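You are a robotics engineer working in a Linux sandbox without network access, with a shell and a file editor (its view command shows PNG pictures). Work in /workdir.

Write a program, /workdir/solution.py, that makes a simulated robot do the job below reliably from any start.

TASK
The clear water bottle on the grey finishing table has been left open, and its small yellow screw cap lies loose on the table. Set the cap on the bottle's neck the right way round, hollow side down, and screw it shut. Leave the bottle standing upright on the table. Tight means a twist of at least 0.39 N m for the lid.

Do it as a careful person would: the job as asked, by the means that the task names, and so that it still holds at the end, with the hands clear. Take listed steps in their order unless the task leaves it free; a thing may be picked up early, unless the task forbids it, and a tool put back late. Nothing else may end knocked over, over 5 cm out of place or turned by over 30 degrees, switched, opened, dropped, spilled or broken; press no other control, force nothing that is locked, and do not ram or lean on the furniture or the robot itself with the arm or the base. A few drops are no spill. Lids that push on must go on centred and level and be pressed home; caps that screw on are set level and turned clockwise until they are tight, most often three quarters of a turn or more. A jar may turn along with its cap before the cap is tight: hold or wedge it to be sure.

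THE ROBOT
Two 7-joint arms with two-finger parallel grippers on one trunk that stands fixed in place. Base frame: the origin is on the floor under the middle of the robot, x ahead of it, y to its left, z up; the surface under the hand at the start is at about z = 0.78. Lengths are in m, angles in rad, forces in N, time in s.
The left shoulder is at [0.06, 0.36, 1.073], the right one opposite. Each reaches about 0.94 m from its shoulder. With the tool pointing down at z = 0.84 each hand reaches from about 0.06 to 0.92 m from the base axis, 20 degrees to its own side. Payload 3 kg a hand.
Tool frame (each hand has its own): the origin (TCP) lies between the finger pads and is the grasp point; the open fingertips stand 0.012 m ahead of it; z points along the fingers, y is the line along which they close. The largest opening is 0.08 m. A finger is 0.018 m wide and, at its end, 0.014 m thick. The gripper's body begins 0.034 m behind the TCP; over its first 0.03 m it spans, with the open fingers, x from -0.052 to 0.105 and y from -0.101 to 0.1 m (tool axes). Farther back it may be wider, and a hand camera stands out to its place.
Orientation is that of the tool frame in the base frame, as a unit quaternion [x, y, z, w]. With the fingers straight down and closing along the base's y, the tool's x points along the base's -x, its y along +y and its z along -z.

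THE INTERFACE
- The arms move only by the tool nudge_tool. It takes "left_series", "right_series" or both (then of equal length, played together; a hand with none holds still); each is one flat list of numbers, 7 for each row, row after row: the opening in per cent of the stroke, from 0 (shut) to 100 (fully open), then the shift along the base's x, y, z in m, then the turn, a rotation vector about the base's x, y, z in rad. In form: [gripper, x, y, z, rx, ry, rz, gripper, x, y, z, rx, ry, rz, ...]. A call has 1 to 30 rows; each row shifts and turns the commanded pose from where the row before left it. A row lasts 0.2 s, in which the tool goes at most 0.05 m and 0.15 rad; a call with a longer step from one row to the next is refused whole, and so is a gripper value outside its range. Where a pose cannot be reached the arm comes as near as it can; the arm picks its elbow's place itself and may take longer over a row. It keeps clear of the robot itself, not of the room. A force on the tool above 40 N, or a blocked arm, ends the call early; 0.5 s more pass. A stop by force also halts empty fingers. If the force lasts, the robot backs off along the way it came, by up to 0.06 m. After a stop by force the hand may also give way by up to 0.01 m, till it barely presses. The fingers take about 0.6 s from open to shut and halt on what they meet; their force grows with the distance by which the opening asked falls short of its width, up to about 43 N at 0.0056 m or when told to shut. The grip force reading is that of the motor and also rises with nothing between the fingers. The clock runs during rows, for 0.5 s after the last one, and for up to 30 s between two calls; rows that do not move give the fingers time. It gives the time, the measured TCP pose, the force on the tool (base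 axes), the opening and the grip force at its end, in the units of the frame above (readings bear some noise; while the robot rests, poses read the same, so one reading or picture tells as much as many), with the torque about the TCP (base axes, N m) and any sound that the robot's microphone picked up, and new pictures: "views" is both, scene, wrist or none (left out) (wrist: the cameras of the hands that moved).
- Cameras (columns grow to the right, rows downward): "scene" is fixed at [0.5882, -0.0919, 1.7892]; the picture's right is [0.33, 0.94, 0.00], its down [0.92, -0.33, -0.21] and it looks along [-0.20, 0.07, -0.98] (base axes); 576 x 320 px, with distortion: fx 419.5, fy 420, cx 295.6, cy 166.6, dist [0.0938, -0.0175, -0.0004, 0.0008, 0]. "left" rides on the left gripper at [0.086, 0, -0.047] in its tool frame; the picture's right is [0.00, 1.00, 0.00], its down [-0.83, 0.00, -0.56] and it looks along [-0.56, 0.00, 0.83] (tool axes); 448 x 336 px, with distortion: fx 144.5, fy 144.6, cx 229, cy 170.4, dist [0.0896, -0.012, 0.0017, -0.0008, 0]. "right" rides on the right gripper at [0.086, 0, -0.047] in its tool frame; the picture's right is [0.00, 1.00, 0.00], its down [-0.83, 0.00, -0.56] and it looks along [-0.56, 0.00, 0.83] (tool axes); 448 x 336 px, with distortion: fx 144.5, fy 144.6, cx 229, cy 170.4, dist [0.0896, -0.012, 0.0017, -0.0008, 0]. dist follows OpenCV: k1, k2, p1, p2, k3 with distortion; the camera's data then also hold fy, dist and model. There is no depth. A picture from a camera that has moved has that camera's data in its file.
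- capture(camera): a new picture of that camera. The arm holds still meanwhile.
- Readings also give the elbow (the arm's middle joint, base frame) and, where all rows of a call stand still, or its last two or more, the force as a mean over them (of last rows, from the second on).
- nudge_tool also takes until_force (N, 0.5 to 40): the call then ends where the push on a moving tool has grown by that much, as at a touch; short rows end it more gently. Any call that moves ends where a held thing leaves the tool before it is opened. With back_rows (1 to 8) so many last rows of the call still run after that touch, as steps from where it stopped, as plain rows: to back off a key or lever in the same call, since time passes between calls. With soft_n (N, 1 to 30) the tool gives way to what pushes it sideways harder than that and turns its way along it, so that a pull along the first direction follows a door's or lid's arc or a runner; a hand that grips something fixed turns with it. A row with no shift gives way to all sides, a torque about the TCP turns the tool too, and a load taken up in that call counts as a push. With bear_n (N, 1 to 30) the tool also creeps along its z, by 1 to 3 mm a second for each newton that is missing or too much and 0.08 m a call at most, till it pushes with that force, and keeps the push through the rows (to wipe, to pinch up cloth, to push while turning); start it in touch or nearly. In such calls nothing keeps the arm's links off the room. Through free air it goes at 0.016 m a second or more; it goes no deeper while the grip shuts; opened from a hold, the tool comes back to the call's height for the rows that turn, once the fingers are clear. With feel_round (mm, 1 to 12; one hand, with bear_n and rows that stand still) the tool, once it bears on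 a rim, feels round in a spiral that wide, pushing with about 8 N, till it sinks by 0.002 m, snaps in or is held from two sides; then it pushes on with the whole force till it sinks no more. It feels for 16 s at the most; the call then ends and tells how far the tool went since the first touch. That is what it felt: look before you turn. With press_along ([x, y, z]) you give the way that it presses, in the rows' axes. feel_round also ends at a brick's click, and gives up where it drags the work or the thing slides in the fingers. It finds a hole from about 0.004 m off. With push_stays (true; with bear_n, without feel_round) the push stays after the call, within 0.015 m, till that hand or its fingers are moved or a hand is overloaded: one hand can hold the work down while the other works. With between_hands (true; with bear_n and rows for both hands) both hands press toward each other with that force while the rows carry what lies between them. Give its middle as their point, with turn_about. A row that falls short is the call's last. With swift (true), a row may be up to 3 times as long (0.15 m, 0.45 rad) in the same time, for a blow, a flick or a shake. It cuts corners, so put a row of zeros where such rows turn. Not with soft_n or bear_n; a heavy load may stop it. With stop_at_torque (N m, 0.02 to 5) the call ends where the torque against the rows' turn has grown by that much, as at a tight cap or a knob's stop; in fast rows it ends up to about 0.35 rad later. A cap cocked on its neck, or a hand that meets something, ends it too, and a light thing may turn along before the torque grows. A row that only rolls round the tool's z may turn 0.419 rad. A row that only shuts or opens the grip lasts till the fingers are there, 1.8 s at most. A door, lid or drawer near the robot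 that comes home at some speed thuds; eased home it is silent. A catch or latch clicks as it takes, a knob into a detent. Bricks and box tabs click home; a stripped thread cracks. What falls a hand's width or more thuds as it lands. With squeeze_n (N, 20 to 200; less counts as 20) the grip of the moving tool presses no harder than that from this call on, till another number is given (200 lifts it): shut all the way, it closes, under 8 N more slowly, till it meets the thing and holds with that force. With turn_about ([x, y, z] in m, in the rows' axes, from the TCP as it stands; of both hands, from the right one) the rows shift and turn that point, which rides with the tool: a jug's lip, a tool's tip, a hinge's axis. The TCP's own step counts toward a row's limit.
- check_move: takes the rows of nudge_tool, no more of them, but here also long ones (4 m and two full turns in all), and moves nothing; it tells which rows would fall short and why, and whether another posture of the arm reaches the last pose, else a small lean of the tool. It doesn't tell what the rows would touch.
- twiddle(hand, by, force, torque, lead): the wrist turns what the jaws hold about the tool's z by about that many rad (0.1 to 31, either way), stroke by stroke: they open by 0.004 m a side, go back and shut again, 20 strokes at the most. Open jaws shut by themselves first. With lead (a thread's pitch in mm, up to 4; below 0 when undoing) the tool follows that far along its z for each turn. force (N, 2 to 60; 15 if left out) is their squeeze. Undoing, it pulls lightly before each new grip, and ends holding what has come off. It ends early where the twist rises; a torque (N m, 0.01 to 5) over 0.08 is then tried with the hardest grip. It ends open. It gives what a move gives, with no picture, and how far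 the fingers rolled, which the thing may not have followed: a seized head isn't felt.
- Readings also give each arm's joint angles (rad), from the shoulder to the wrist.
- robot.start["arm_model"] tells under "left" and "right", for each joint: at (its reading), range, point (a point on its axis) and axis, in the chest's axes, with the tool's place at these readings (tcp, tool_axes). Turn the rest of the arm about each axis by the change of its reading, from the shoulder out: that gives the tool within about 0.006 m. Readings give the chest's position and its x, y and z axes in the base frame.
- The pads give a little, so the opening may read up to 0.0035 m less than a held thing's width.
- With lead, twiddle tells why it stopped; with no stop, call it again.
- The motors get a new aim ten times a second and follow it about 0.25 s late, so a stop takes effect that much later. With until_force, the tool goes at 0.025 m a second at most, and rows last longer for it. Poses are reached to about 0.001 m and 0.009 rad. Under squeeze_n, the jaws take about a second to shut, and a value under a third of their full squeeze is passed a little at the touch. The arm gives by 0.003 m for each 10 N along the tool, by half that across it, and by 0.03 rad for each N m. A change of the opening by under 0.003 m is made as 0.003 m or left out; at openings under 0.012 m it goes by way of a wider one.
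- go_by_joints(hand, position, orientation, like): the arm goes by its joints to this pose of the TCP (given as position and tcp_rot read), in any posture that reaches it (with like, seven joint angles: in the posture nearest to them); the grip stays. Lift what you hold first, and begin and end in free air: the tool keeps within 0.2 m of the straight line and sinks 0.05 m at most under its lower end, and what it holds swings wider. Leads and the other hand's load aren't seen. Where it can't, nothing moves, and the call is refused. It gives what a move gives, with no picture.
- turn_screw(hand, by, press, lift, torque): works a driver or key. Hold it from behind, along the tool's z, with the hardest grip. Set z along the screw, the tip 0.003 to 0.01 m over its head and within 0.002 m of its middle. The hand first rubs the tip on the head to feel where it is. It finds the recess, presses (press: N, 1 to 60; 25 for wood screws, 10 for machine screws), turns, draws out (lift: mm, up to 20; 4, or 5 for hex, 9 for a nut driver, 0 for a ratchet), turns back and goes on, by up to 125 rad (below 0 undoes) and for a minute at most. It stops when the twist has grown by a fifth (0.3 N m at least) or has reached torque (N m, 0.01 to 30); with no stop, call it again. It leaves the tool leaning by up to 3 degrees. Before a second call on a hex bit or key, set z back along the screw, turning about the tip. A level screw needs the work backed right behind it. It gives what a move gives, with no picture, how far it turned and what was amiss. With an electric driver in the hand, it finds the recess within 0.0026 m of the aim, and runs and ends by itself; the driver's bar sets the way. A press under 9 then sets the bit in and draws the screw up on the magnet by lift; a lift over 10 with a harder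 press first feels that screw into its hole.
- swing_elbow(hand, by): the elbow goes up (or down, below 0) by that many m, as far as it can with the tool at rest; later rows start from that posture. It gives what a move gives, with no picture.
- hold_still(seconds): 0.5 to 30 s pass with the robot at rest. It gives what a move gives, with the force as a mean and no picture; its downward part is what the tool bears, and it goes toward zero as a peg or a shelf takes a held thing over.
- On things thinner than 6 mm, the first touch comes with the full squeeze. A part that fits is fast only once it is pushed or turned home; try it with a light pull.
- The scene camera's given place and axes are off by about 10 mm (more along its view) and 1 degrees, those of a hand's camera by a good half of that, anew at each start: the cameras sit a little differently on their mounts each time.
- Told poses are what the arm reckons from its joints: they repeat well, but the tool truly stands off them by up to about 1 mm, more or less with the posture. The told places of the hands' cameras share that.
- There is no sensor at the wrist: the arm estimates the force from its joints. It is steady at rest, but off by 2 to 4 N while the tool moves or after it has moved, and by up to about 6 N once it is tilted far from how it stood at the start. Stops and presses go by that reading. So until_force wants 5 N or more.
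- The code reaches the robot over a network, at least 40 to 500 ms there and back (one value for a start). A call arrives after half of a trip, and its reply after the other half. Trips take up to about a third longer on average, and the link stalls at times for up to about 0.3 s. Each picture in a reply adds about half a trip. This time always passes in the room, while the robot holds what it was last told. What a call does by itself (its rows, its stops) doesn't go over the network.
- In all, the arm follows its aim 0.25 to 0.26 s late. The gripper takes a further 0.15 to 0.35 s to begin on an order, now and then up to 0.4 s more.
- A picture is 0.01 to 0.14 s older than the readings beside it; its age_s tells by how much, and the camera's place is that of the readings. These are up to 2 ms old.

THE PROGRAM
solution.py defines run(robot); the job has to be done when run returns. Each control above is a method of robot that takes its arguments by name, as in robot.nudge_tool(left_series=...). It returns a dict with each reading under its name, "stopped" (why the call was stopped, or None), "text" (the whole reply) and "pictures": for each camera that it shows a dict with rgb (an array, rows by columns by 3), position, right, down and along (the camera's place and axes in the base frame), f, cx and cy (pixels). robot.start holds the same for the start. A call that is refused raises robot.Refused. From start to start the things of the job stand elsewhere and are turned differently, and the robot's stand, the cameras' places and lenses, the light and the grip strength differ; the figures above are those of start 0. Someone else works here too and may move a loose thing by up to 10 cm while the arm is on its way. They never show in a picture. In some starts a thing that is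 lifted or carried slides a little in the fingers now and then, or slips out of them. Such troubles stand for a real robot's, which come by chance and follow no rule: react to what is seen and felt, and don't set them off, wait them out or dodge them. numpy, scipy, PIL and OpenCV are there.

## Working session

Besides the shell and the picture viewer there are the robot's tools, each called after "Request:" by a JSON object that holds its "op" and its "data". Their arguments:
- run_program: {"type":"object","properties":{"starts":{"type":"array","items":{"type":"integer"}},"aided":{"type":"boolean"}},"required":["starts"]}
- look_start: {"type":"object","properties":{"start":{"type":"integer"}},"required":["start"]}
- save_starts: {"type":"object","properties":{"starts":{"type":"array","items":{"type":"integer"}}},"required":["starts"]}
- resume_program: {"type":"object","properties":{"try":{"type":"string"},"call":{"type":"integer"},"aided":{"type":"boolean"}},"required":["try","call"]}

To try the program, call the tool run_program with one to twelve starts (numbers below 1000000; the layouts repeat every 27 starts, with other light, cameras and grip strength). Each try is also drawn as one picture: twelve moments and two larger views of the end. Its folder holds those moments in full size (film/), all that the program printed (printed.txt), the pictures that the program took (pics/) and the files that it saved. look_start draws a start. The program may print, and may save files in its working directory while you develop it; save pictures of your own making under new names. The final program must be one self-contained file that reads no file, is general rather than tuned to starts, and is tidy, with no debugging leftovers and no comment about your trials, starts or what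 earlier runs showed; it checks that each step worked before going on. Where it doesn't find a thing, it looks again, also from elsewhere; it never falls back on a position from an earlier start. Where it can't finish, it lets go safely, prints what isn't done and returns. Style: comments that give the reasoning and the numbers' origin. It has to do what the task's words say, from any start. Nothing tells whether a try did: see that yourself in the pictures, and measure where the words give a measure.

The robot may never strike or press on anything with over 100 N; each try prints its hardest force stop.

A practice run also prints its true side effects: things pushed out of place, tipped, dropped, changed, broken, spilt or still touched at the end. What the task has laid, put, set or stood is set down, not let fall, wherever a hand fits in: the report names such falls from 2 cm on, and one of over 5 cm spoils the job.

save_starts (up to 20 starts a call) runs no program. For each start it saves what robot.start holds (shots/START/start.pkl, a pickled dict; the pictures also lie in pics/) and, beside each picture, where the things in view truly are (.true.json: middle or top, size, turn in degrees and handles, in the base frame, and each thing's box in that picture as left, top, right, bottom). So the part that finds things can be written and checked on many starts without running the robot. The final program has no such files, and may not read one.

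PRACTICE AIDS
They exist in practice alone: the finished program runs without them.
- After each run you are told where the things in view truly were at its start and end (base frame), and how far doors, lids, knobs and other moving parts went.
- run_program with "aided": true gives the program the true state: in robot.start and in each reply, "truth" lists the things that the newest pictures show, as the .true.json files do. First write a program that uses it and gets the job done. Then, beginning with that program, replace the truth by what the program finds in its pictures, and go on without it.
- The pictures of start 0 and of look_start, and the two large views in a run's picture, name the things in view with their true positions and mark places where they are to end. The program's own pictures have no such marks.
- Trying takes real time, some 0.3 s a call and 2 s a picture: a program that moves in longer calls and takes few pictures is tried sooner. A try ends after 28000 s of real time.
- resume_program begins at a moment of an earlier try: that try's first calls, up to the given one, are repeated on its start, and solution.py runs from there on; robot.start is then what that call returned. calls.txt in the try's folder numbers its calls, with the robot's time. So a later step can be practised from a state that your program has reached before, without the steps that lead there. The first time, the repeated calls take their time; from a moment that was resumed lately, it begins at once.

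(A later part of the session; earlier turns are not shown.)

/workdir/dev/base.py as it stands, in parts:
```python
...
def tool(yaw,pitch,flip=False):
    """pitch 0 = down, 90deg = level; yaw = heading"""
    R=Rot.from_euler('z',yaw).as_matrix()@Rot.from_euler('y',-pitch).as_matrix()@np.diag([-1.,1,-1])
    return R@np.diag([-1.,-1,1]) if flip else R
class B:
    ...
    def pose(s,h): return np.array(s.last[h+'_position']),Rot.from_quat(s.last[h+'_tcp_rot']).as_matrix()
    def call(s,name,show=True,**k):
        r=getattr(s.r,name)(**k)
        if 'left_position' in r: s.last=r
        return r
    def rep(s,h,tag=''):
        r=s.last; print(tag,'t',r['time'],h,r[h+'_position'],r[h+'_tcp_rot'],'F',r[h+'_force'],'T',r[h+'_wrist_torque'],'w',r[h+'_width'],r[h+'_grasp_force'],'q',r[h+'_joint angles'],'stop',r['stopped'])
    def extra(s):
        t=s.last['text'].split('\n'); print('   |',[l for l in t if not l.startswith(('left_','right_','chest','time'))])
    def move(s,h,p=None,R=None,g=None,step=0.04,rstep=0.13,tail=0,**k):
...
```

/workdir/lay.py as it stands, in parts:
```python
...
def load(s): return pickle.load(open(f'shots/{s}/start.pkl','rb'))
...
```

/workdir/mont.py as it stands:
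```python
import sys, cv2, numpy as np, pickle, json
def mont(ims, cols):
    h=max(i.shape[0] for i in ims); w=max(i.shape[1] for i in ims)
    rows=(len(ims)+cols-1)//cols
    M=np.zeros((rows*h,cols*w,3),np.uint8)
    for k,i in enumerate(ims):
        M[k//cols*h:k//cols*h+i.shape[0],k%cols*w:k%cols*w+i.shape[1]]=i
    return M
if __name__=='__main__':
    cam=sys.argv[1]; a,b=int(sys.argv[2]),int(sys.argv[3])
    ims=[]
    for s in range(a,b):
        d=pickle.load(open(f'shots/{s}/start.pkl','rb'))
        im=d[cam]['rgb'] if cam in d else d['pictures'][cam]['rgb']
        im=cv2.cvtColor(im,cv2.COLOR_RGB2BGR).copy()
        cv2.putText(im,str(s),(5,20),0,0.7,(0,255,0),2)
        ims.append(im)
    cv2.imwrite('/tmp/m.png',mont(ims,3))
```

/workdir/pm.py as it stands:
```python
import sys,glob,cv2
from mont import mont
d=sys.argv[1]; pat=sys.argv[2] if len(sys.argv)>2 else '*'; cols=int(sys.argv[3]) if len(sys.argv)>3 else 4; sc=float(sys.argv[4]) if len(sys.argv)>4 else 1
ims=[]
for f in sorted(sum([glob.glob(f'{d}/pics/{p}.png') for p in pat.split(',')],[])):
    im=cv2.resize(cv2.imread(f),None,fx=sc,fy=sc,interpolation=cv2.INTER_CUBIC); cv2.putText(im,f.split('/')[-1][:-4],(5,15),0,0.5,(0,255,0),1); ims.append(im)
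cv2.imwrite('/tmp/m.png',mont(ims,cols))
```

View /tmp/m.png

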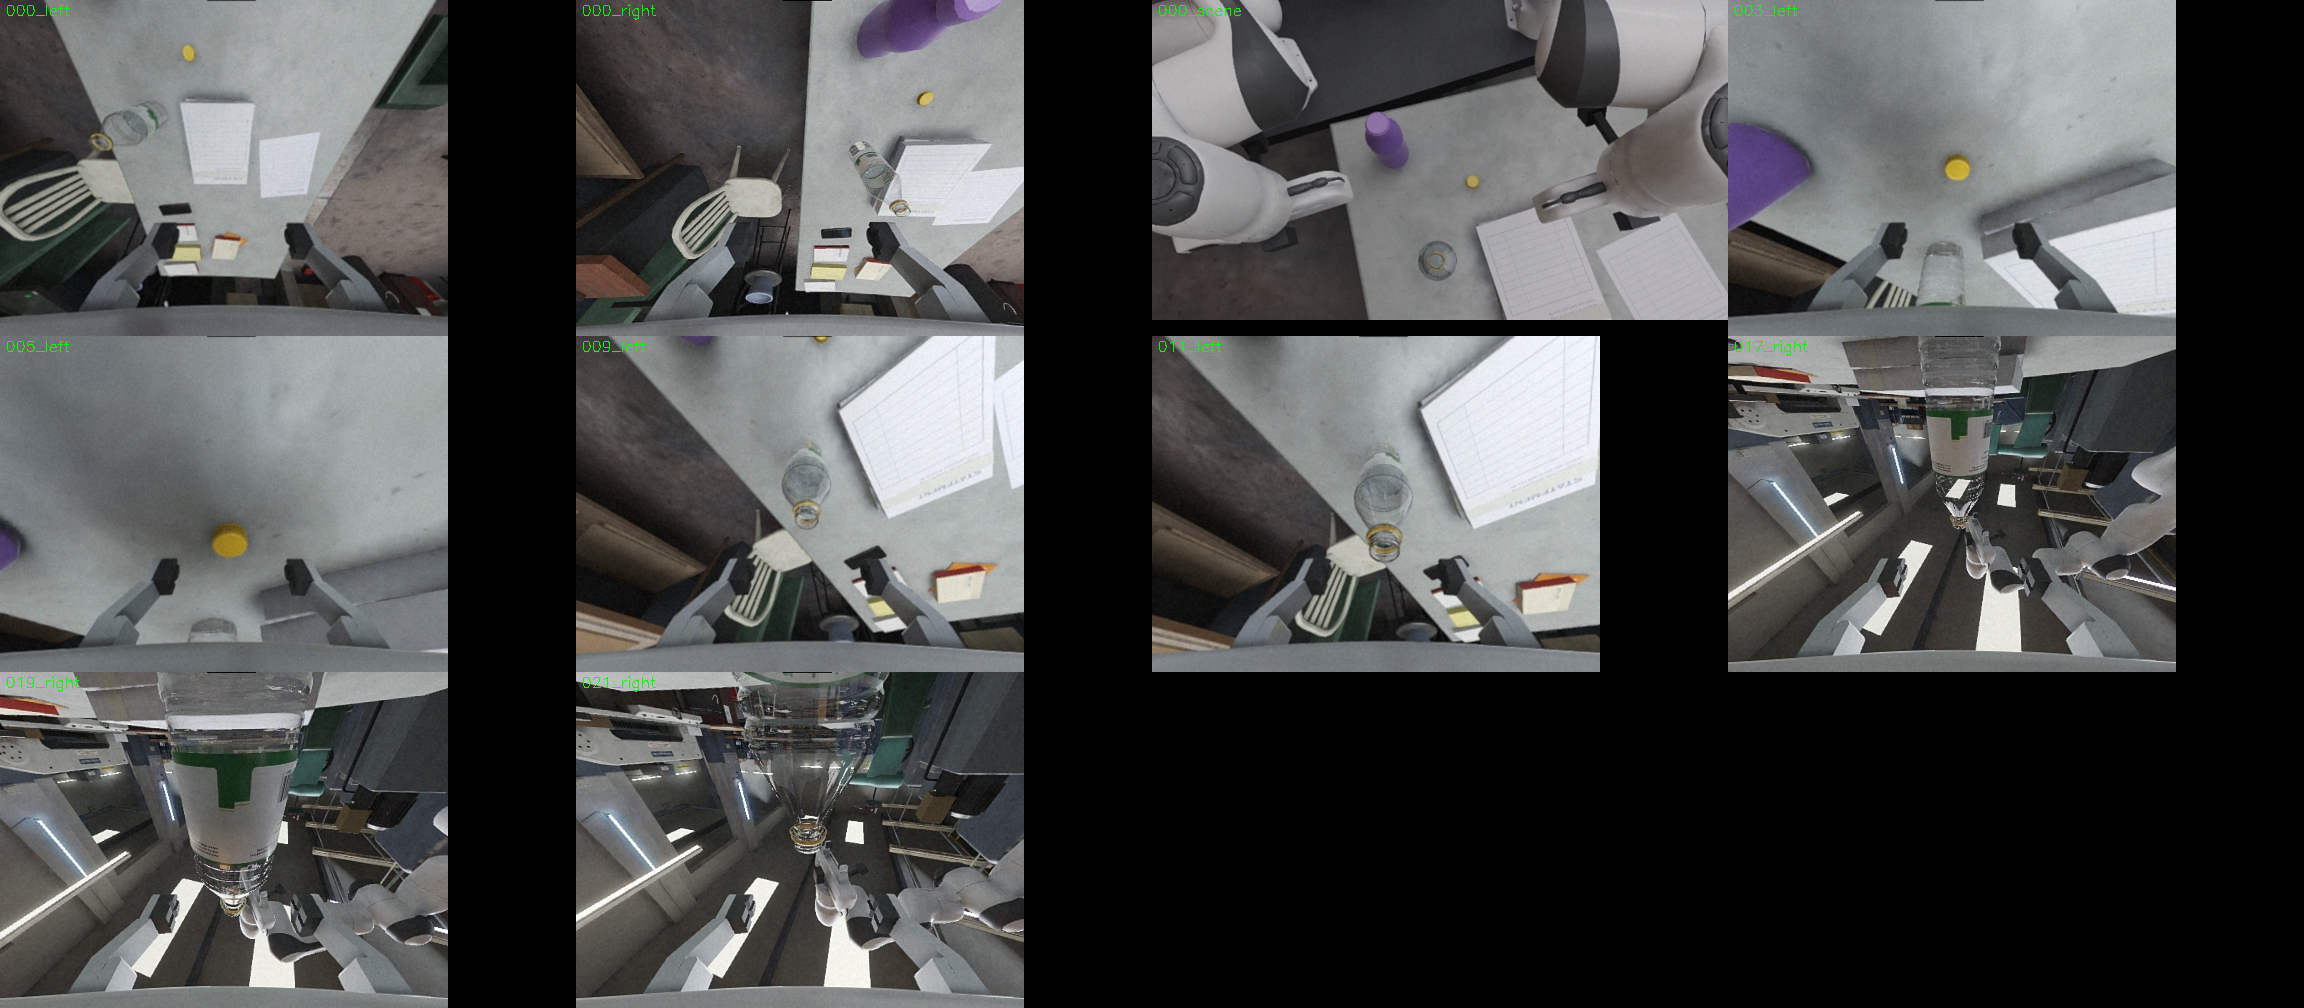

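View /workdir/runs/003_start0/film.png

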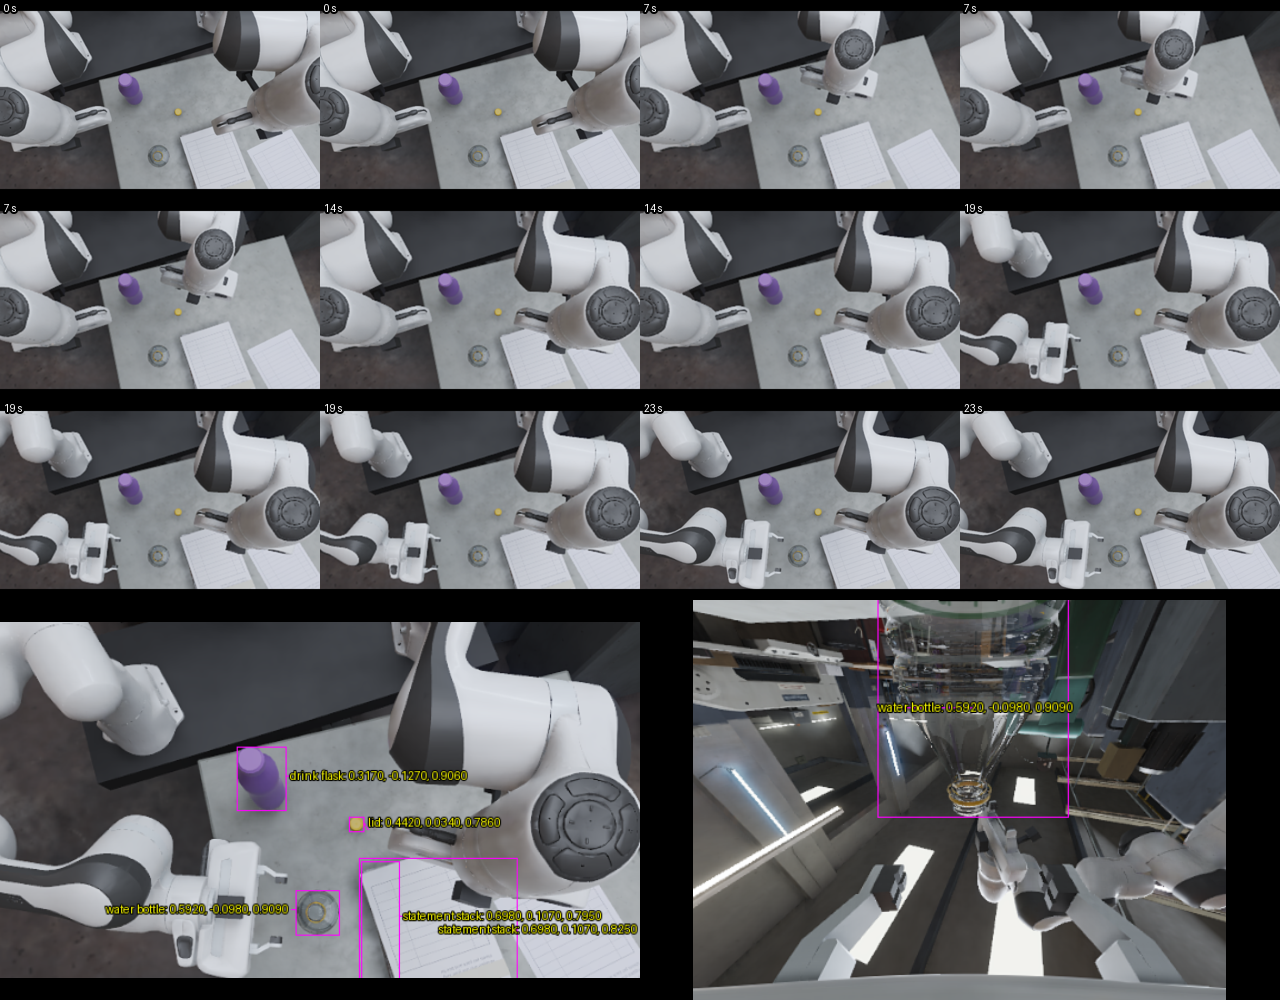

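```bash
cd /workdir; python3 - <<'EOF'
import cv2
from mont import mont
d='runs/003_start0/pics/'
ims=[]
for f,(x,y) in [('005_left',(229,205)),('009_left',(230,175)),('011_left',(232,205)),('021_right',(232,160))]:
    im=cv2.imread(d+f+'.png')[y-32:y+32,x-32:x+32]
    ims.append(cv2.resize(im,None,fx=6,fy=6,interpolation=cv2.INTER_CUBIC))
cv2.imwrite('/tmp/m.png',mont(ims,4))
EOF
cat runs/003_start0/pics/011_left.json; python3 - <<'EOF'
import sys; sys.path.insert(0,'/workdir')
import os; os.chdir('/workdir')
from lay import *
from scipy.spatial.transform import Rotation as Rot
np.set_printoptions(precision=4,suppress=True,linewidth=160)
for s in range(6):
    d=load(s)
    for h in ('left','right'):
        p=d['pictures'][h]; R=Rot.from_quat(d[h+'_tcp_rot']).as_matrix()
        print(s,h,R.T@(p['position']-d[h+'_position']),R.T@p['along'],p['f'],p['cx'],p['cy'],p['dist'],p['rgb'].shape, d['pictures']['scene']['rgb'].shape)
EOF
```

```text
{"position": [0.5219, -0.0504, 1.1052], "right": [0.5645, 0.8254, 0.0003], "down": [0.6835, -0.4677, 0.5605], "along": [0.4628, -0.3161, -0.8281], "f": 144.5, "cx": 229.0, "cy": 170.4, "fy": 144.6, "dist": [0.0896, -0.012, 0.0017, -0.0008, 0], "model": "radial", "age_s": 0.036}0 left [ 0.0857  0.0004 -0.0462] [-0.562  -0.0009  0.8271] 144.5 229.0 170.4 [ 0.0896 -0.012   0.0017 -0.0008  0.    ] (336, 448, 3) (320, 576, 3)
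0 right [ 0.0856 -0.0007 -0.0477] [-0.5627  0.0001  0.8267] 144.5 229.0 170.4 [ 0.0896 -0.012   0.0017 -0.0008  0.    ] (336, 448, 3) (320, 576, 3)
1 left [ 0.0856  0.0002 -0.0461] [-0.5628  0.0016  0.8265] 144.5 229.0 170.4 [ 0.0896 -0.012   0.0017 -0.0008  0.    ] (336, 448, 3) (320, 576, 3)
1 right [ 0.0855 -0.0007 -0.0477] [-0.5629  0.0017  0.8266] 144.5 229.0 170.4 [ 0.0896 -0.012   0.0017 -0.0008  0.    ] (336, 448, 3) (320, 576, 3)
2 left [ 0.0857  0.0002 -0.0465] [-0.5613  0.      0.8276] 144.5 229.0 170.4 [ 0.0896 -0.012   0.0017 -0.0008  0.    ] (336, 448, 3) (320, 576, 3)
2 right [ 0.0853 -0.0003 -0.048 ] [-0.5617 -0.0001  0.8274] 144.5 229.0 170.4 [ 0.0896 -0.012   0.0017 -0.0008  0.    ] (336, 448, 3) (320, 576, 3)
3 left [ 0.0858 -0.0001 -0.0462] [-0.5623 -0.0002  0.8269] 144.5 229.0 170.4 [ 0.0896 -0.012   0.0017 -0.0008  0.    ] (336, 448, 3) (320, 576, 3)
3 right [ 0.0858 -0.0006 -0.0476] [-0.5622  0.0002  0.8271] 144.5 229.0 170.4 [ 0.0896 -0.012   0.0017 -0.0008  0.    ] (336, 448, 3) (320, 576, 3)
4 left [ 0.0856  0.0003 -0.0463] [-0.5624 -0.0011  0.8268] 144.5 229.0 170.4 [ 0.0896 -0.012   0.0017 -0.0008  0.    ] (336, 448, 3) (320, 576, 3)
4 right [ 0.0854 -0.0006 -0.0479] [-0.5622 -0.0006  0.827 ] 144.5 229.0 170.4 [ 0.0896 -0.012   0.0017 -0.0008  0.    ] (336, 448, 3) (320, 576, 3)
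5 left [ 0.0857  0.     -0.0461] [-0.5636 -0.001   0.8261] 144.5 229.0 170.4 [ 0.0896 -0.012   0.0017 -0.0008  0.    ] (336, 448, 3) (320, 576, 3)
5 right [ 0.0855 -0.0005 -0.0478] [-0.5621 -0.0013  0.8271] 144.5 229.0 170.4 [ 0.0896 -0.012   0.0017 -0.0008  0.    ] (336, 448, 3) (320, 576, 3)
```

View /tmp/m.png

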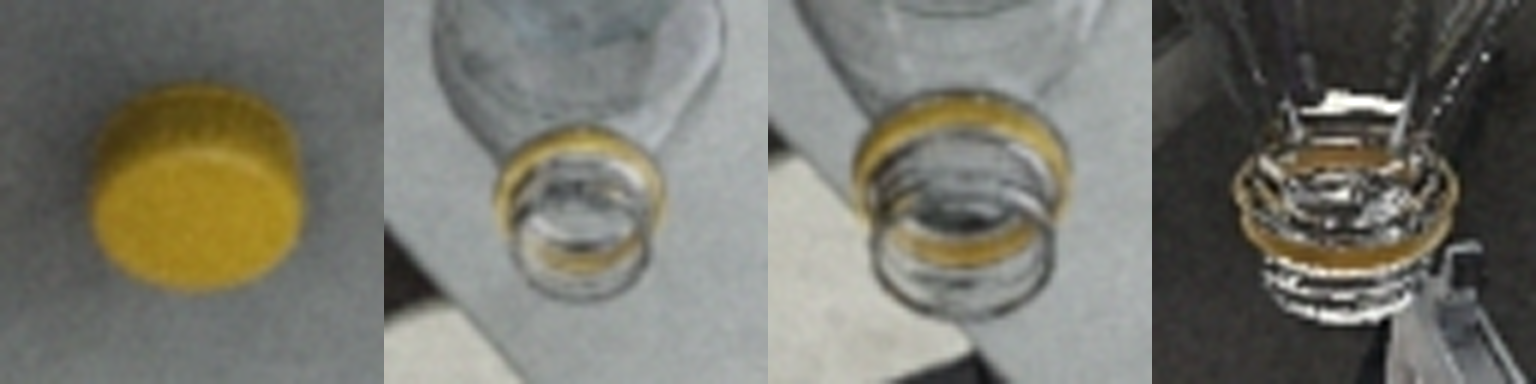

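```bash
cd /workdir/dev; cat > e2.py <<'EOF'
def tr(r): print('   T:',[(t['name'],t['centre'],t['yaw'],t['tilt']) for t in r.get('truth',[]) if t['name'] in('lid','water bottle')])
def run(robot):
    b=B(robot)
    def pic(c):
        r=robot.capture(camera=c); tr(r)
    bot=np.array([0.592,-0.098,0]); cap=np.array([0.442,0.034,0])
    RL=tool(-0.6,0)
    b.move('left',cap+[0,0.03,1.12],RL)
    b.move('left',cap+[0,0,0.82],RL,g=70)
    b.move('left',cap+[0,0,0.7945],RL,step=0.01); b.rep('left')
    b.move('left',cap+[0,0,0.7945],RL,step=0.01); b.rep('left'); pic('left')
    b.call('nudge_tool',left_series=[0,0,0,0,0,0,0]*3,squeeze_n=20); b.grip['left']=0; b.rep('left','grip'); b.extra(); pic('left')
    b.move('left',cap+[0,0,0.85],RL,step=0.02); b.rep('left'); pic('left')
    b.move('left',cap+[0,0.03,1.12],RL); b.rep('left')
    yaw=1.2; u=np.array([np.cos(yaw),np.sin(yaw),0])
    R=tool(yaw,np.pi/2)
    b.move('right',bot-0.2*u+[0,0,1.1],R)
    b.move('right',bot-0.08*u+[0,0,0.93],R); b.rep('right')
    b.move('right',bot-0.05*u+[0,0,0.93],R); b.rep('right')
    b.move('right',bot-0.008*u+[0,0,0.93],R,step=0.006); b.rep('right'); pic('right')
    b.call('nudge_tool',right_series=[0,0,0,0,0,0,0]*3,squeeze_n=20); b.grip['right']=0; b.rep('right','grip'); b.extra(); pic('right')
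    b.move('left',bot+[0,0,1.09],RL); b.rep('left'); pic('left')
    b.move('left',bot+[0,0,1.058],RL,step=0.01); b.rep('left')
    b.move('left',bot+[0,0,1.056],RL,step=0.01); b.rep('left'); pic('left')
    b.move('left',bot+[0,0,1.03],RL,step=0.002,until_force=6); b.rep('left','touch'); b.extra(); pic('left')
    b.call('nudge_tool',left_series=[0,0,0,0,0,0,0]*5,bear_n=8,feel_round=4); b.rep('left','feel'); b.extra(); pic('left')
    for i in range(2):
        b.call('twiddle',hand='left',by=12,force=15,torque=0.5,lead=3); b.rep('left','tw'); b.rep('right'); b.extra(); pic('left')
    b.move('left',bot+[0,0,1.09],RL,g=100); b.rep('left'); pic('left')
    b.call('nudge_tool',right_series=[100,0,0,0,0,0,0]*3); b.grip['right']=100
    b.move('right',bot-0.08*u+[0,0,0.93],R,step=0.01); b.rep('right'); pic('right')
EOF
cat base.py e2.py > ../solution.py
```

```text
(no output)
```

Request:
{"op": "run_program", "data": {"starts": [0], "aided": true}}

```text
start 0: the program ran to its end; ended at 129 s after 35 calls; force stops 0; side effects: none; picture: runs/004_start0/film.png
truly, at the start (base frame, m): water bottle middle [0.592, -0.098, 0.909], turned 159.0 degrees; drink flask middle [0.317, -0.127, 0.906], turned -94.0 degrees; statement stack middle [0.698, 0.107, 0.825], turned -90.0 degrees
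truly, at the end (base frame, m): water bottle middle [0.593, -0.099, 0.909], turned 157.0 degrees; lid middle [0.593, -0.099, 1.035], turned -3.0 degrees; drink flask middle [0.317, -0.127, 0.906], turned -94.0 degrees; statement stack middle [0.698, 0.107, 0.825], turned -90.0 degrees; statement stack middle [0.698, 0.107, 0.795], turned -94.0 degrees
s far along as the tool got"]
   T: [('water bottle', [0.592, -0.098, 0.909], 159.0, 0), ('lid', [0.592, -0.098, 1.038], -93.0, 0)]
feel t 45.7 left [0.5921, -0.0981, 1.0459] [0.296, 0.955, 0.0, 0.003] F [3.0, -0.8, 6.7] T [0.19, 0.04, -0.21] w 0.0308 17.1 q [0.51, 0.515, 0.26, 1.426, -0.14, 1.211, 0.187] stop None
   | ["left joints allow a turn about the tool's z of: [4.189, -1.92]", 'the left tool went since the first touch: [-0.0003, 0.0001, -0.0001]']
   T: [('water bottle', [0.592, -0.098, 0.909], 159.0, 0), ('lid', [0.592, -0.098, 1.038], -93.0, 0)]
tw t 83.9 left [0.5913, -0.0978, 1.0433] [0.35, 0.937, 0.001, -0.002] F [-0.5, 1.5, 0.2] T [-0.02, -0.16, 0.05] w 0.0476 0.0 q [0.513, 0.52, 0.258, 1.422, -0.136, 1.22, 0.07] stop the twist at the wrist rose to the torque asked for
 t 83.9 right [0.5896, -0.1069, 0.9301] [-0.399, 0.584, 0.399, 0.584] F [-2.1, -0.1, -2.1] T [0.4, 0.1, -0.4] w 0.0728 20.3 q [1.977, -1.724, -1.705, 2.363, 0.791, -0.017, -2.566] stop the twist at the wrist rose to the torque asked for
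   | ['fingers rolled: 4.782', 'strokes: 5', 'stopped: the twist at the wrist rose to the torque asked for']
   T: [('water bottle', [0.592, -0.099, 0.909], 159.0, 0), ('lid', [0.592, -0.098, 1.035], 6.0, 0)]
tw t 122.8 left [0.5926, -0.0982, 1.0429] [0.804, 0.595, 0.0, -0.004] F [0.0, 0.5, -1.0] T [-0.05, 0.07, -0.19] w 0.0476 0.1 q [0.394, 0.55, 0.419, 1.408, -0.229, 1.239, -1.033] stop the twist at the wrist rose to the torque asked for
 t 122.8 right [0.5897, -0.1065, 0.9297] [-0.399, 0.583, 0.399, 0.584] F [-2.0, -0.3, -4.4] T [0.64, 0.0, -0.52] w 0.0728 20.1 q [1.977, -1.728, -1.705, 2.363, 0.789, -0.017, -2.566] stop the twist at the wrist rose to the torque asked for
   | ['fingers rolled: 3.718', 'strokes: 5', 'stopped: the twist at the wrist rose to the torque asked for']
   T: [('water bottle', [0.592, -0.098, 0.909], 157.0, 0), ('lid', [0.592, -0.098, 1.035], -3.0, 0)]
 t 125.5 left [0.5912, -0.0982, 1.0897] [0.295, 0.956, 0.001, 0.0] F [-1.1, -0.3, 0.1] T [0.31, 0.18, -0.13] w 0.08 0.0 q [0.534, 0.499, 0.239, 1.335, -0.119, 1.321, 0.176] stop None
   T: [('water bottle', [0.592, -0.098, 0.909], 157.0, 0), ('lid', [0.592, -0.098, 1.035], -3.0, 0)]
 t 129.3 right [0.5625, -0.1729, 0.9306] [-0.399, 0.583, 0.399, 0.584] F [-2.2, 2.4, -4.0] T [0.54, 0.03, -0.62] w 0.08 0.0 q [1.791, -1.482, -1.754, 2.456, 1.019, 0.209, -2.684] stop None
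   T: [('water bottle', [0.593, -0.099, 0.909], 157.0, 0), ('lid', [0.593, -0.099, 1.035], -3.0, 0)]
```

```bash
cd /workdir; head -c 4200 runs/004_start0/printed.txt | cut -c1-230; python3 - <<'EOF'
import cv2,glob
from mont import mont
ims=[]
for f in sorted(glob.glob('runs/004_start0/pics/*_left.png'))[1:]:
    im=cv2.imread(f)[180:290,170:290]
    im=cv2.resize(im,None,fx=3,fy=3,interpolation=cv2.INTER_CUBIC); cv2.putText(im,f.split('/')[-1][:-4],(5,15),0,0.5,(0,255,0),1); ims.append(im)
cv2.imwrite('/tmp/m.png',mont(ims,5))
EOF
```

```text
 t 5.1 left [0.4424, 0.0342, 0.7946] [0.292, 0.957, 0.0, 0.0] F [0.7, 0.4, 0.9] T [0.16, 0.15, -0.18] w 0.056 0.2 q [0.511, 0.414, 0.168, 2.368, -0.187, 0.372, 0.248] stop None
 t 5.9 left [0.4425, 0.0339, 0.7948] [0.296, 0.955, 0.0, 0.0] F [0.3, 0.1, 1.4] T [0.21, 0.09, -0.23] w 0.056 0.0 q [0.51, 0.414, 0.169, 2.367, -0.188, 0.374, 0.239] stop None
   T: [('water bottle', [0.592, -0.098, 0.909], 159.0, 0), ('lid', [0.442, 0.034, 0.786], -94.0, 0)]
grip t 8.5 left [0.4425, 0.0339, 0.7947] [0.296, 0.955, 0.0, 0.0] F [0.1, 0.1, 1.3] T [0.22, 0.07, -0.23] w 0.031 16.4 q [0.51, 0.414, 0.169, 2.367, -0.188, 0.374, 0.239] stop None
   | ["left joints allow a turn about the tool's z of: [4.538, -2.793]"]
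   T: [('water bottle', [0.592, -0.098, 0.909], 159.0, 0), ('lid', [0.442, 0.034, 0.787], -94.0, 0)]
 t 9.7 left [0.4416, 0.0341, 0.8504] [0.296, 0.955, 0.0, 0.0] F [0.0, -0.8, 0.2] T [0.24, -0.17, -0.23] w 0.031 17.0 q [0.473, 0.265, 0.22, 2.391, -0.122, 0.494, 0.192] stop None
   T: [('water bottle', [0.592, -0.098, 0.909], 159.0, 0), ('lid', [0.441, 0.034, 0.842], -94.0, 0)]
 t 11.8 left [0.4414, 0.0638, 1.119] [0.296, 0.955, 0.0, -0.001] F [1.9, 0.0, -1.8] T [0.16, 0.11, -0.13] w 0.031 16.8 q [0.417, -0.234, 0.225, 2.197, 0.056, 1.175, 0.014] stop None
 t 17.1 right [0.5623, -0.172, 0.9296] [-0.4, 0.583, 0.4, 0.583] F [-3.5, 1.9, -3.4] T [0.51, -0.16, -0.61] w 0.08 0.1 q [1.754, -1.621, -1.773, 2.506, 0.635, 0.105, -2.402] stop None
 t 17.9 right [0.5738, -0.1449, 0.9297] [-0.398, 0.586, 0.397, 0.583] F [-3.2, 0.8, -3.5] T [0.31, -0.08, -0.63] w 0.08 0.1 q [1.841, -1.686, -1.752, 2.464, 0.623, 0.026, -2.407] stop None
 t 20.1 right [0.5891, -0.1065, 0.9304] [-0.398, 0.583, 0.4, 0.585] F [-2.6, 2.4, -4.1] T [0.52, -0.12, -0.56] w 0.08 0.1 q [1.976, -1.726, -1.703, 2.365, 0.799, -0.017, -2.573] stop None
   T: [('water bottle', [0.592, -0.098, 0.909], 159.0, 0), ('lid', [0.441, 0.064, 1.111], -94.0, 0)]
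grip t 21.9 right [0.5895, -0.1063, 0.9306] [-0.399, 0.583, 0.399, 0.584] F [-2.9, 0.6, -3.0] T [0.39, -0.06, -0.65] w 0.0728 20.2 q [1.977, -1.726, -1.703, 2.365, 0.796, -0.017, -2.571] stop None
   | ["right joints allow a turn about the tool's z of: [5.061, -1.047]"]
   T: [('water bottle', [0.592, -0.098, 0.909], 159.0, 0), ('lid', [0.441, 0.064, 1.111], -94.0, 0)]
 t 23.7 left [0.5924, -0.0983, 1.0909] [0.296, 0.955, 0.0, 0.0] F [-0.5, 1.6, -0.9] T [-0.02, -0.05, -0.16] w 0.031 17.1 q [0.513, 0.506, 0.267, 1.325, -0.133, 1.328, 0.178] stop None
   T: [('water bottle', [0.592, -0.098, 0.909], 159.0, 0), ('lid', [0.592, -0.098, 1.083], -94.0, 0)]
 t 25.2 left [0.5917, -0.0979, 1.0572] [0.296, 0.955, 0.0, 0.0] F [-0.6, -1.5, 0.6] T [0.22, 0.03, -0.22] w 0.031 17.2 q [0.51, 0.513, 0.264, 1.4, -0.136, 1.246, 0.183] stop None
 t 25.9 left [0.5915, -0.0983, 1.0559] [0.296, 0.955, 0.0, 0.0] F [-0.5, -1.2, 1.2] T [0.26, -0.12, -0.12] w 0.031 16.8 q [0.51, 0.513, 0.264, 1.401, -0.136, 1.244, 0.183] stop None
   T: [('water bottle', [0.592, -0.098, 0.909], 159.0, 0), ('lid', [0.591, -0.098, 1.048], -94.0, 0)]
touch t 28.4 left [0.5928, -0.0983, 1.0459] [0.296, 0.955, 0.001, 0.0] F [-0.3, 0.8, 0.1] T [0.15, -0.22, -0.17] w 0.031 17.1 q [0.51, 0.522, 0.262, 1.415, -0.14, 1.222, 0.185] stop stopped in row 9 (left hand): the force on the t
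   | ["left joints allow a turn about the tool's z of: [4.014, -1.92]", "stopped in row 9 (left hand): the force on the tool changed by as much as was asked; the commanded pose now lies on the row's line, as far along as the tool 
   T: [('water bottle', [0.592, -0.098, 0.909], 159.0, 0), ('lid', [0.592, -0.098, 1.038], -93.0, 0)]
feel t 45.7 left [0.5921, -0.0981, 1.0459] [0.296, 0.955, 0.0, 0.003] F [3.0, -0.8, 6.7] T [0.19, 0.04, -0.21] w 0.0308 17.1 q [0.51, 0.515, 0.26, 1.426, -0.14, 1.211, 0.187] stop None
   | ["left joints allow a turn about the tool's z of: [4.189, -1.92]", 'the left tool went since the first touch: [-0.0003, 0.0001, -0.0001]']
   T: [('water bottle', [0.592, -0.098, 0.909], 159.0, 0), ('lid', [0.592, -0.098, 1.038], -93.0, 0)]
tw t 83.9 left [0.5913, -0.0978, 1
```

View /tmp/m.png

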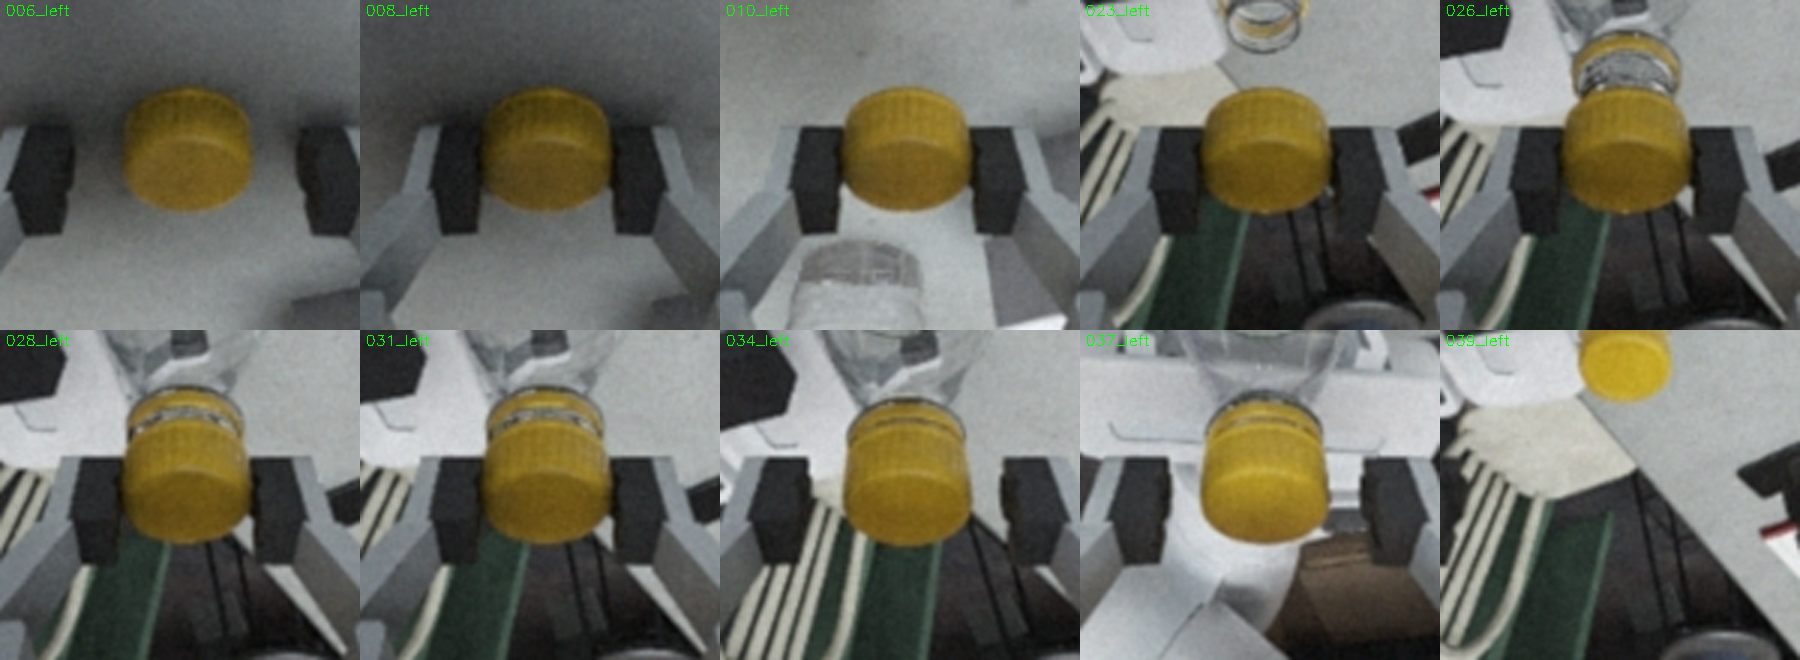

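```bash
cd /workdir/dev; sed -n 20,27p ../runs/004_start0/calls.txt; cat > e3.py <<'EOF'
def tr(r): return [(t['name'],t['centre'],t['yaw'],t['tilt']) for t in r.get('truth',[]) if t['name'] in('lid','water bottle')]
def run(robot):
    b=B(robot); b.grip={'left':0,'right':0}
    def show(tag):
        r=b.last; p,R=b.pose('left'); yaw=np.degrees(np.arctan2(-R[1,0],-R[0,0]))
        print(tag,'yaw %.1f'%yaw,'z',p[2],'q7',r['left_joint angles'][6],'F',r['left_force'],'T',r['left_wrist_torque'][2],'TR',r['right_wrist_torque'][2],'w',r['left_width'],r['left_grasp_force'],r['right_grasp_force'],r['stopped'],[l for l in r['text'].split('\n') if 'sound' in l or 'hear' in l],[(x[1][2],x[2]) for x in tr(r)])
    b.call('nudge_tool',left_series=[0,0,0,0,0,0,0]*3,squeeze_n=200); show('sq')
    def turn(a,n,**k):
        b.call('nudge_tool',left_series=[0,0,0,-0.003*a/6.283,0,0,-a]*n,views='wrist',**k)
    for i in range(3):
        turn(0.2,5); show('t')
    # regrip
    b.call('nudge_tool',left_series=[60,0,0,0,0,0,0]*3+[60,0,0,0,0,0,0.3]*10+[0,0,0,0,0,0,0]*2,views='wrist'); show('re')
    turn(0.2,5); show('t')
    for i in range(22):
        turn(0.035,2); show('s')
EOF
cat base.py e3.py > ../solution.py
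```

```text
20 25.2 s nudge_tool
21 25.9 s nudge_tool
22 26.0 s capture
23 28.4 s nudge_tool
24 28.5 s capture
25 45.7 s nudge_tool
26 45.7 s capture
27 83.9 s twiddle
```

Request:
{"op": "resume_program", "data": {"try": "004_start0", "call": 24, "aided": true}}

```text
start 0: the program ran to its end; ended at 64 s after 28 calls; force stops 0; side effects: water bottle is still touched; water bottle/cap is still touched; picture: runs/005_start0/film.png
truly, at the start (base frame, m): water bottle middle [0.592, -0.098, 0.909], turned 159.0 degrees; drink flask middle [0.317, -0.127, 0.906], turned -94.0 degrees; statement stack middle [0.698, 0.107, 0.825], turned -90.0 degrees
truly, at the end (base frame, m): water bottle middle [0.593, -0.099, 0.909], turned 142.0 degrees; lid middle [0.592, -0.099, 1.035], turned -22.0 degrees; statement stack middle [0.698, 0.107, 0.825], turned -90.0 degrees; statement stack middle [0.698, 0.107, 0.795], turned -94.0 degrees; drink flask middle [0.317, -0.127, 0.906], turned -94.0 degrees
.8, 1.2, -1.7] T -0.07 TR -0.59 w 0.0304 43.0 20.3 None [] [(0.909, 159.0), (1.035, 26.0)]
s yaw -107.2 z 1.0437 q7 -1.035 F [1.5, -0.9, -0.2] T -0.14 TR -0.64 w 0.0304 43.2 20.2 None [] [(0.909, 159.0), (1.035, 22.0)]
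s yaw -111.1 z 1.0437 q7 -1.1 F [0.6, -1.4, -0.1] T 0.14 TR -0.79 w 0.0304 43.2 20.1 None [] [(0.909, 159.0), (1.035, 18.0)]
s yaw -114.9 z 1.0436 q7 -1.164 F [0.5, -0.4, 0.3] T 0.26 TR -0.91 w 0.0304 42.9 20.4 None [] [(0.909, 159.0), (1.035, 14.0)]
s yaw -118.7 z 1.0436 q7 -1.225 F [1.6, -1.0, 0.5] T 0.22 TR -1.02 w 0.0304 43.1 20.0 None [] [(0.909, 158.0), (1.035, 10.0)]
s yaw -122.8 z 1.0436 q7 -1.292 F [0.4, -0.3, -0.4] T 0.24 TR -1.05 w 0.0304 42.8 20.5 None [] [(0.909, 158.0), (1.035, 6.0)]
s yaw -126.6 z 1.0435 q7 -1.358 F [2.1, 0.7, -0.9] T 0.48 TR -1.18 w 0.0304 43.1 20.1 None [] [(0.909, 158.0), (1.035, 3.0)]
s yaw -130.3 z 1.0435 q7 -1.419 F [-0.2, 0.3, -0.3] T 0.53 TR -1.19 w 0.0304 42.8 20.4 None [] [(0.909, 158.0), (1.035, -1.0)]
s yaw -134.6 z 1.0434 q7 -1.492 F [-0.3, -1.1, -0.7] T 0.61 TR -1.15 w 0.0304 42.6 20.6 None [] [(0.909, 158.0), (1.035, -5.0)]
s yaw -138.4 z 1.0434 q7 -1.552 F [1.6, -1.6, -0.4] T 0.68 TR -1.34 w 0.0304 42.5 20.4 None [] [(0.909, 155.0), (1.035, -8.0)]
s yaw -142.2 z 1.0437 q7 -1.618 F [3.4, -0.7, -1.0] T 0.63 TR -1.35 w 0.0304 42.8 20.0 None [] [(0.909, 154.0), (1.035, -10.0)]
s yaw -146.6 z 1.0436 q7 -1.689 F [3.2, 0.7, 0.0] T 0.43 TR -1.19 w 0.0304 43.1 16.7 None [] [(0.909, 150.0), (1.035, -13.0)]
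s yaw -150.6 z 1.0435 q7 -1.751 F [3.3, 2.7, -1.4] T 0.43 TR -1.3 w 0.0304 43.0 18.3 None [] [(0.909, 147.0), (1.035, -16.0)]
s yaw -154.7 z 1.0438 q7 -1.82 F [1.0, 0.5, -0.9] T 0.5 TR -1.19 w 0.0304 43.0 20.3 None [] [(0.909, 143.0), (1.035, -20.0)]
s yaw -158.2 z 1.0436 q7 -1.881 F [2.3, -2.3, -0.4] T 0.83 TR -1.48 w 0.0306 43.2 20.6 None [] [(0.909, 142.0), (1.035, -21.0)]
s yaw -162.5 z 1.0435 q7 -1.953 F [4.0, -1.6, -0.9] T 0.65 TR -1.43 w 0.0308 42.8 20.2 None [] [(0.909, 142.0), (1.035, -21.0)]
s yaw -166.9 z 1.0434 q7 -2.025 F [1.8, -2.1, -0.1] T 0.43 TR -1.05 w 0.0306 43.2 20.2 None [] [(0.909, 142.0), (1.035, -21.0)]
s yaw -171.1 z 1.0435 q7 -2.093 F [1.7, -2.2, -0.8] T 0.42 TR -1.15 w 0.0304 42.5 20.4 None [] [(0.909, 143.0), (1.035, -20.0)]
s yaw -174.5 z 1.0435 q7 -2.15 F [2.1, -2.1, -1.3] T 0.67 TR -1.48 w 0.0304 42.5 20.1 None [] [(0.909, 142.0), (1.035, -21.0)]
s yaw -178.1 z 1.0435 q7 -2.208 F [2.3, -2.3, 0.1] T 0.73 TR -1.62 w 0.0304 42.7 20.6 None [] [(0.909, 142.0), (1.035, -22.0)]
```

```bash
cd /workdir; head -12 runs/005_start0/printed.txt | cut -c1-200
```

```text
sq yaw -34.4 z 1.0463 q7 0.187 F [1.8, 0.0, -0.8] T -0.03 TR -0.64 w 0.0306 40.4 20.7 None [] [(0.909, 159.0), (1.038, -93.0)]
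t yaw -91.5 z 1.0453 q7 -0.763 F [0.7, -1.1, -1.3] T -0.07 TR -0.68 w 0.0306 41.2 19.9 None [] [(0.909, 159.0), (1.037, -150.0)]
t yaw -148.6 z 1.0449 q7 -1.717 F [-2.6, 0.2, -1.0] T -0.23 TR -0.61 w 0.0306 41.1 19.9 None [] [(0.909, 159.0), (1.037, 152.0)]
t yaw 153.9 z 1.044 q7 -2.672 F [-1.4, -0.1, -1.2] T -0.16 TR -0.49 w 0.0306 41.8 20.4 None [] [(0.909, 159.0), (1.036, 95.0)]
re yaw -34.1 z 1.0444 q7 0.188 F [1.6, -0.4, -0.9] T -0.08 TR -0.48 w 0.0304 43.5 20.0 None [] [(0.909, 159.0), (1.036, 95.0)]
t yaw -91.6 z 1.0439 q7 -0.775 F [-1.3, 0.8, -0.2] T -0.25 TR -0.55 w 0.0304 42.7 20.6 None [] [(0.909, 159.0), (1.035, 37.0)]
s yaw -95.3 z 1.0438 q7 -0.836 F [-0.4, 0.9, -0.5] T 0.01 TR -0.53 w 0.0304 43.7 19.6 None [] [(0.909, 159.0), (1.035, 34.0)]
s yaw -99.4 z 1.0438 q7 -0.904 F [0.2, 0.9, 0.3] T 0.06 TR -0.51 w 0.0304 43.1 20.3 None [] [(0.909, 159.0), (1.035, 30.0)]
s yaw -103.4 z 1.0438 q7 -0.97 F [1.8, 1.2, -1.7] T -0.07 TR -0.59 w 0.0304 43.0 20.3 None [] [(0.909, 159.0), (1.035, 26.0)]
s yaw -107.2 z 1.0437 q7 -1.035 F [1.5, -0.9, -0.2] T -0.14 TR -0.64 w 0.0304 43.2 20.2 None [] [(0.909, 159.0), (1.035, 22.0)]
s yaw -111.1 z 1.0437 q7 -1.1 F [0.6, -1.4, -0.1] T 0.14 TR -0.79 w 0.0304 43.2 20.1 None [] [(0.909, 159.0), (1.035, 18.0)]
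s yaw -114.9 z 1.0436 q7 -1.164 F [0.5, -0.4, 0.3] T 0.26 TR -0.91 w 0.0304 42.9 20.4 None [] [(0.909, 159.0), (1.035, 14.0)]
```

```bash
cd /workdir
cd dev; cat > e4.py <<'EOF'
import pickle
def run(robot):
    b=B(robot); log=[]
    rng=np.random.default_rng(0)
    def mv(h,p,R,**k):
        q0=b.last[h+'_joint angles']; p0,R0=b.pose(h); t0=b.last['time']
        r=b.move(h,p,R,**k)
        log.append(dict(h=h,q0=q0,q1=r[h+'_joint angles'],p0=p0,R0=R0,p=np.array(p),R=R,p1=b.pose(h)[0],R1=b.pose(h)[1],dt=r['time']-t0,k=k,stop=r['stopped'],elbow=r[h+'_elbow']))
        if r['stopped']: print(r['stopped'])
    b.move('left',[0.45,0.45,1.25],tool(0,0))
    h='right'
    for i in range(14):
        p=np.array([rng.uniform(.45,.75),rng.uniform(-.45,-.05),rng.uniform(1.15,1.25)])
        R=tool(rng.uniform(-.3,1.2),rng.uniform(0.3,1.2))
        mv(h,p,R,step=[0.04,0.015][i%2])
        if i%3==0:
            mv(h,p,R,tail=10)
    pickle.dump(dict(log=log,start={k:v for k,v in robot.start.items() if k!='pictures'}),open('log.pkl','wb'))
    p,R=b.pose(h); b.rep(h)
    r=b.call('swing_elbow',hand=h,by=-0.1); b.rep(h,'sw'); print(r[h+'_elbow']); b.extra(); robot.capture(camera='scene')
    q=np.array(r[h+'_joint angles'])
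    b.move(h,p,R,tail=15); b.rep(h,'rest')
    b.move(h,p+[0,0,0.05],R,step=0.01); b.rep(h,'up')
    r=b.call('go_by_joints',hand=h,position=list(p),orientation=list(Rot.from_matrix(R).as_quat()),like=list(q)); b.rep(h,'gbj'); b.extra()
    r=b.call('go_by_joints',hand=h,position=list(p+[0,0,0.03]),orientation=list(Rot.from_matrix(R).as_quat()),like=list(q)); b.rep(h,'gbj'); b.extra()
    r=b.call('go_by_joints',hand=h,position=[0.5,-0.3,1.15],orientation=list(Rot.from_matrix(tool(1.0,np.pi/2)).as_quat()),like=[1.269, -1.278, -1.381, 2.672, 0.688, 0.44, -1.998]); b.rep(h,'gbj'); b.extra(); robot.capture(camera='scene')
    r=b.call('go_by_joints',hand=h,position=[0.6,-0.3,1.15],orientation=list(Rot.from_matrix(tool(0,0)).as_quat()),like=[0,0.3,0,1.8,0,1.2,0]); b.rep(h,'gbj'); b.extra(); robot.capture(camera='scene')
EOF
cat base.py e4.py > ../solution.py
```

```text
(no output)
```

Request:
{"op": "run_program", "data": {"starts": [4], "aided": true}}

```text
start 4: the program ran to its end; ended at 50 s after 30 calls; force stops 0; side effects: none; picture: runs/006_start4/film.png
truly, at the start (base frame, m): water bottle middle [0.741, 0.046, 0.909], turned -168.0 degrees; drink flask middle [0.503, -0.071, 0.906], turned -87.0 degrees; statement stack middle [0.687, 0.262, 0.825], turned -83.0 degrees
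truly, at the end (base frame, m): water bottle middle [0.741, 0.046, 0.909], turned -168.0 degrees; drink flask middle [0.503, -0.071, 0.906], turned -87.0 degrees
 t 31.3 right [0.6568, -0.349, 1.1944] [-0.06, 0.889, 0.011, 0.455] F [-0.1, -1.8, 2.2] T [0.31, 0.32, -0.16] w 0.08 0.1 q [1.372, 0.269, -1.695, 1.89, -2.058, -0.565, 2.066] stop None
sw t 32.4 right [0.6568, -0.349, 1.1944] [-0.06, 0.889, 0.011, 0.455] F [-0.1, -1.8, 1.9] T [0.3, 0.3, -0.17] w 0.08 0.1 q [1.372, 0.269, -1.695, 1.89, -2.058, -0.565, 2.066] stop None
[0.1552, -0.3041, 1.3798]
   | ['right hand out of reach, approached as far as the arm can: row 1']
rest t 36.6 right [0.6568, -0.349, 1.1944] [-0.06, 0.889, 0.011, 0.455] F [-0.2, -1.8, 1.9] T [0.3, 0.3, -0.16] w 0.08 0.1 q [1.372, 0.269, -1.695, 1.89, -2.058, -0.565, 2.066] stop None
up t 37.7 right [0.656, -0.3498, 1.2011] [-0.064, 0.886, 0.011, 0.458] F [0.3, -2.4, 1.6] T [0.2, 0.28, -0.05] w 0.08 0.0 q [1.391, 0.267, -1.719, 1.883, -2.059, -0.572, 2.063] stop None
gbj t 38.7 right [0.6563, -0.35, 1.1939] [-0.059, 0.889, 0.01, 0.454] F [-1.0, -2.1, 0.8] T [0.2, 0.13, -0.09] w 0.08 0.0 q [1.375, 0.274, -1.702, 1.894, -2.053, -0.565, 2.066] stop None
   | []
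gbj t 41.3 right [0.6567, -0.3488, 1.2244] [-0.062, 0.889, 0.01, 0.454] F [-1.7, -0.6, 2.3] T [0.22, 0.12, -0.2] w 0.08 0.1 q [1.279, -0.648, -1.166, 2.222, -1.262, 0.433, 0.74] stop None
   | []
gbj t 45.9 right [0.4995, -0.2998, 1.1497] [-0.339, 0.621, 0.338, 0.621] F [-2.8, -2.1, 2.3] T [0.18, 0.52, -0.23] w 0.08 0.0 q [1.155, -1.374, -1.168, 2.803, 0.801, 0.166, -1.93] stop None
   | []
gbj t 49.8 right [0.6, -0.3002, 1.15] [0.0, 1.0, 0.0, 0.002] F [0.5, -1.1, 0.4] T [0.25, 0.09, -0.02] w 0.08 0.1 q [0.127, -0.059, -0.016, 1.936, -0.002, 1.264, 0.112] stop None
   | []
```

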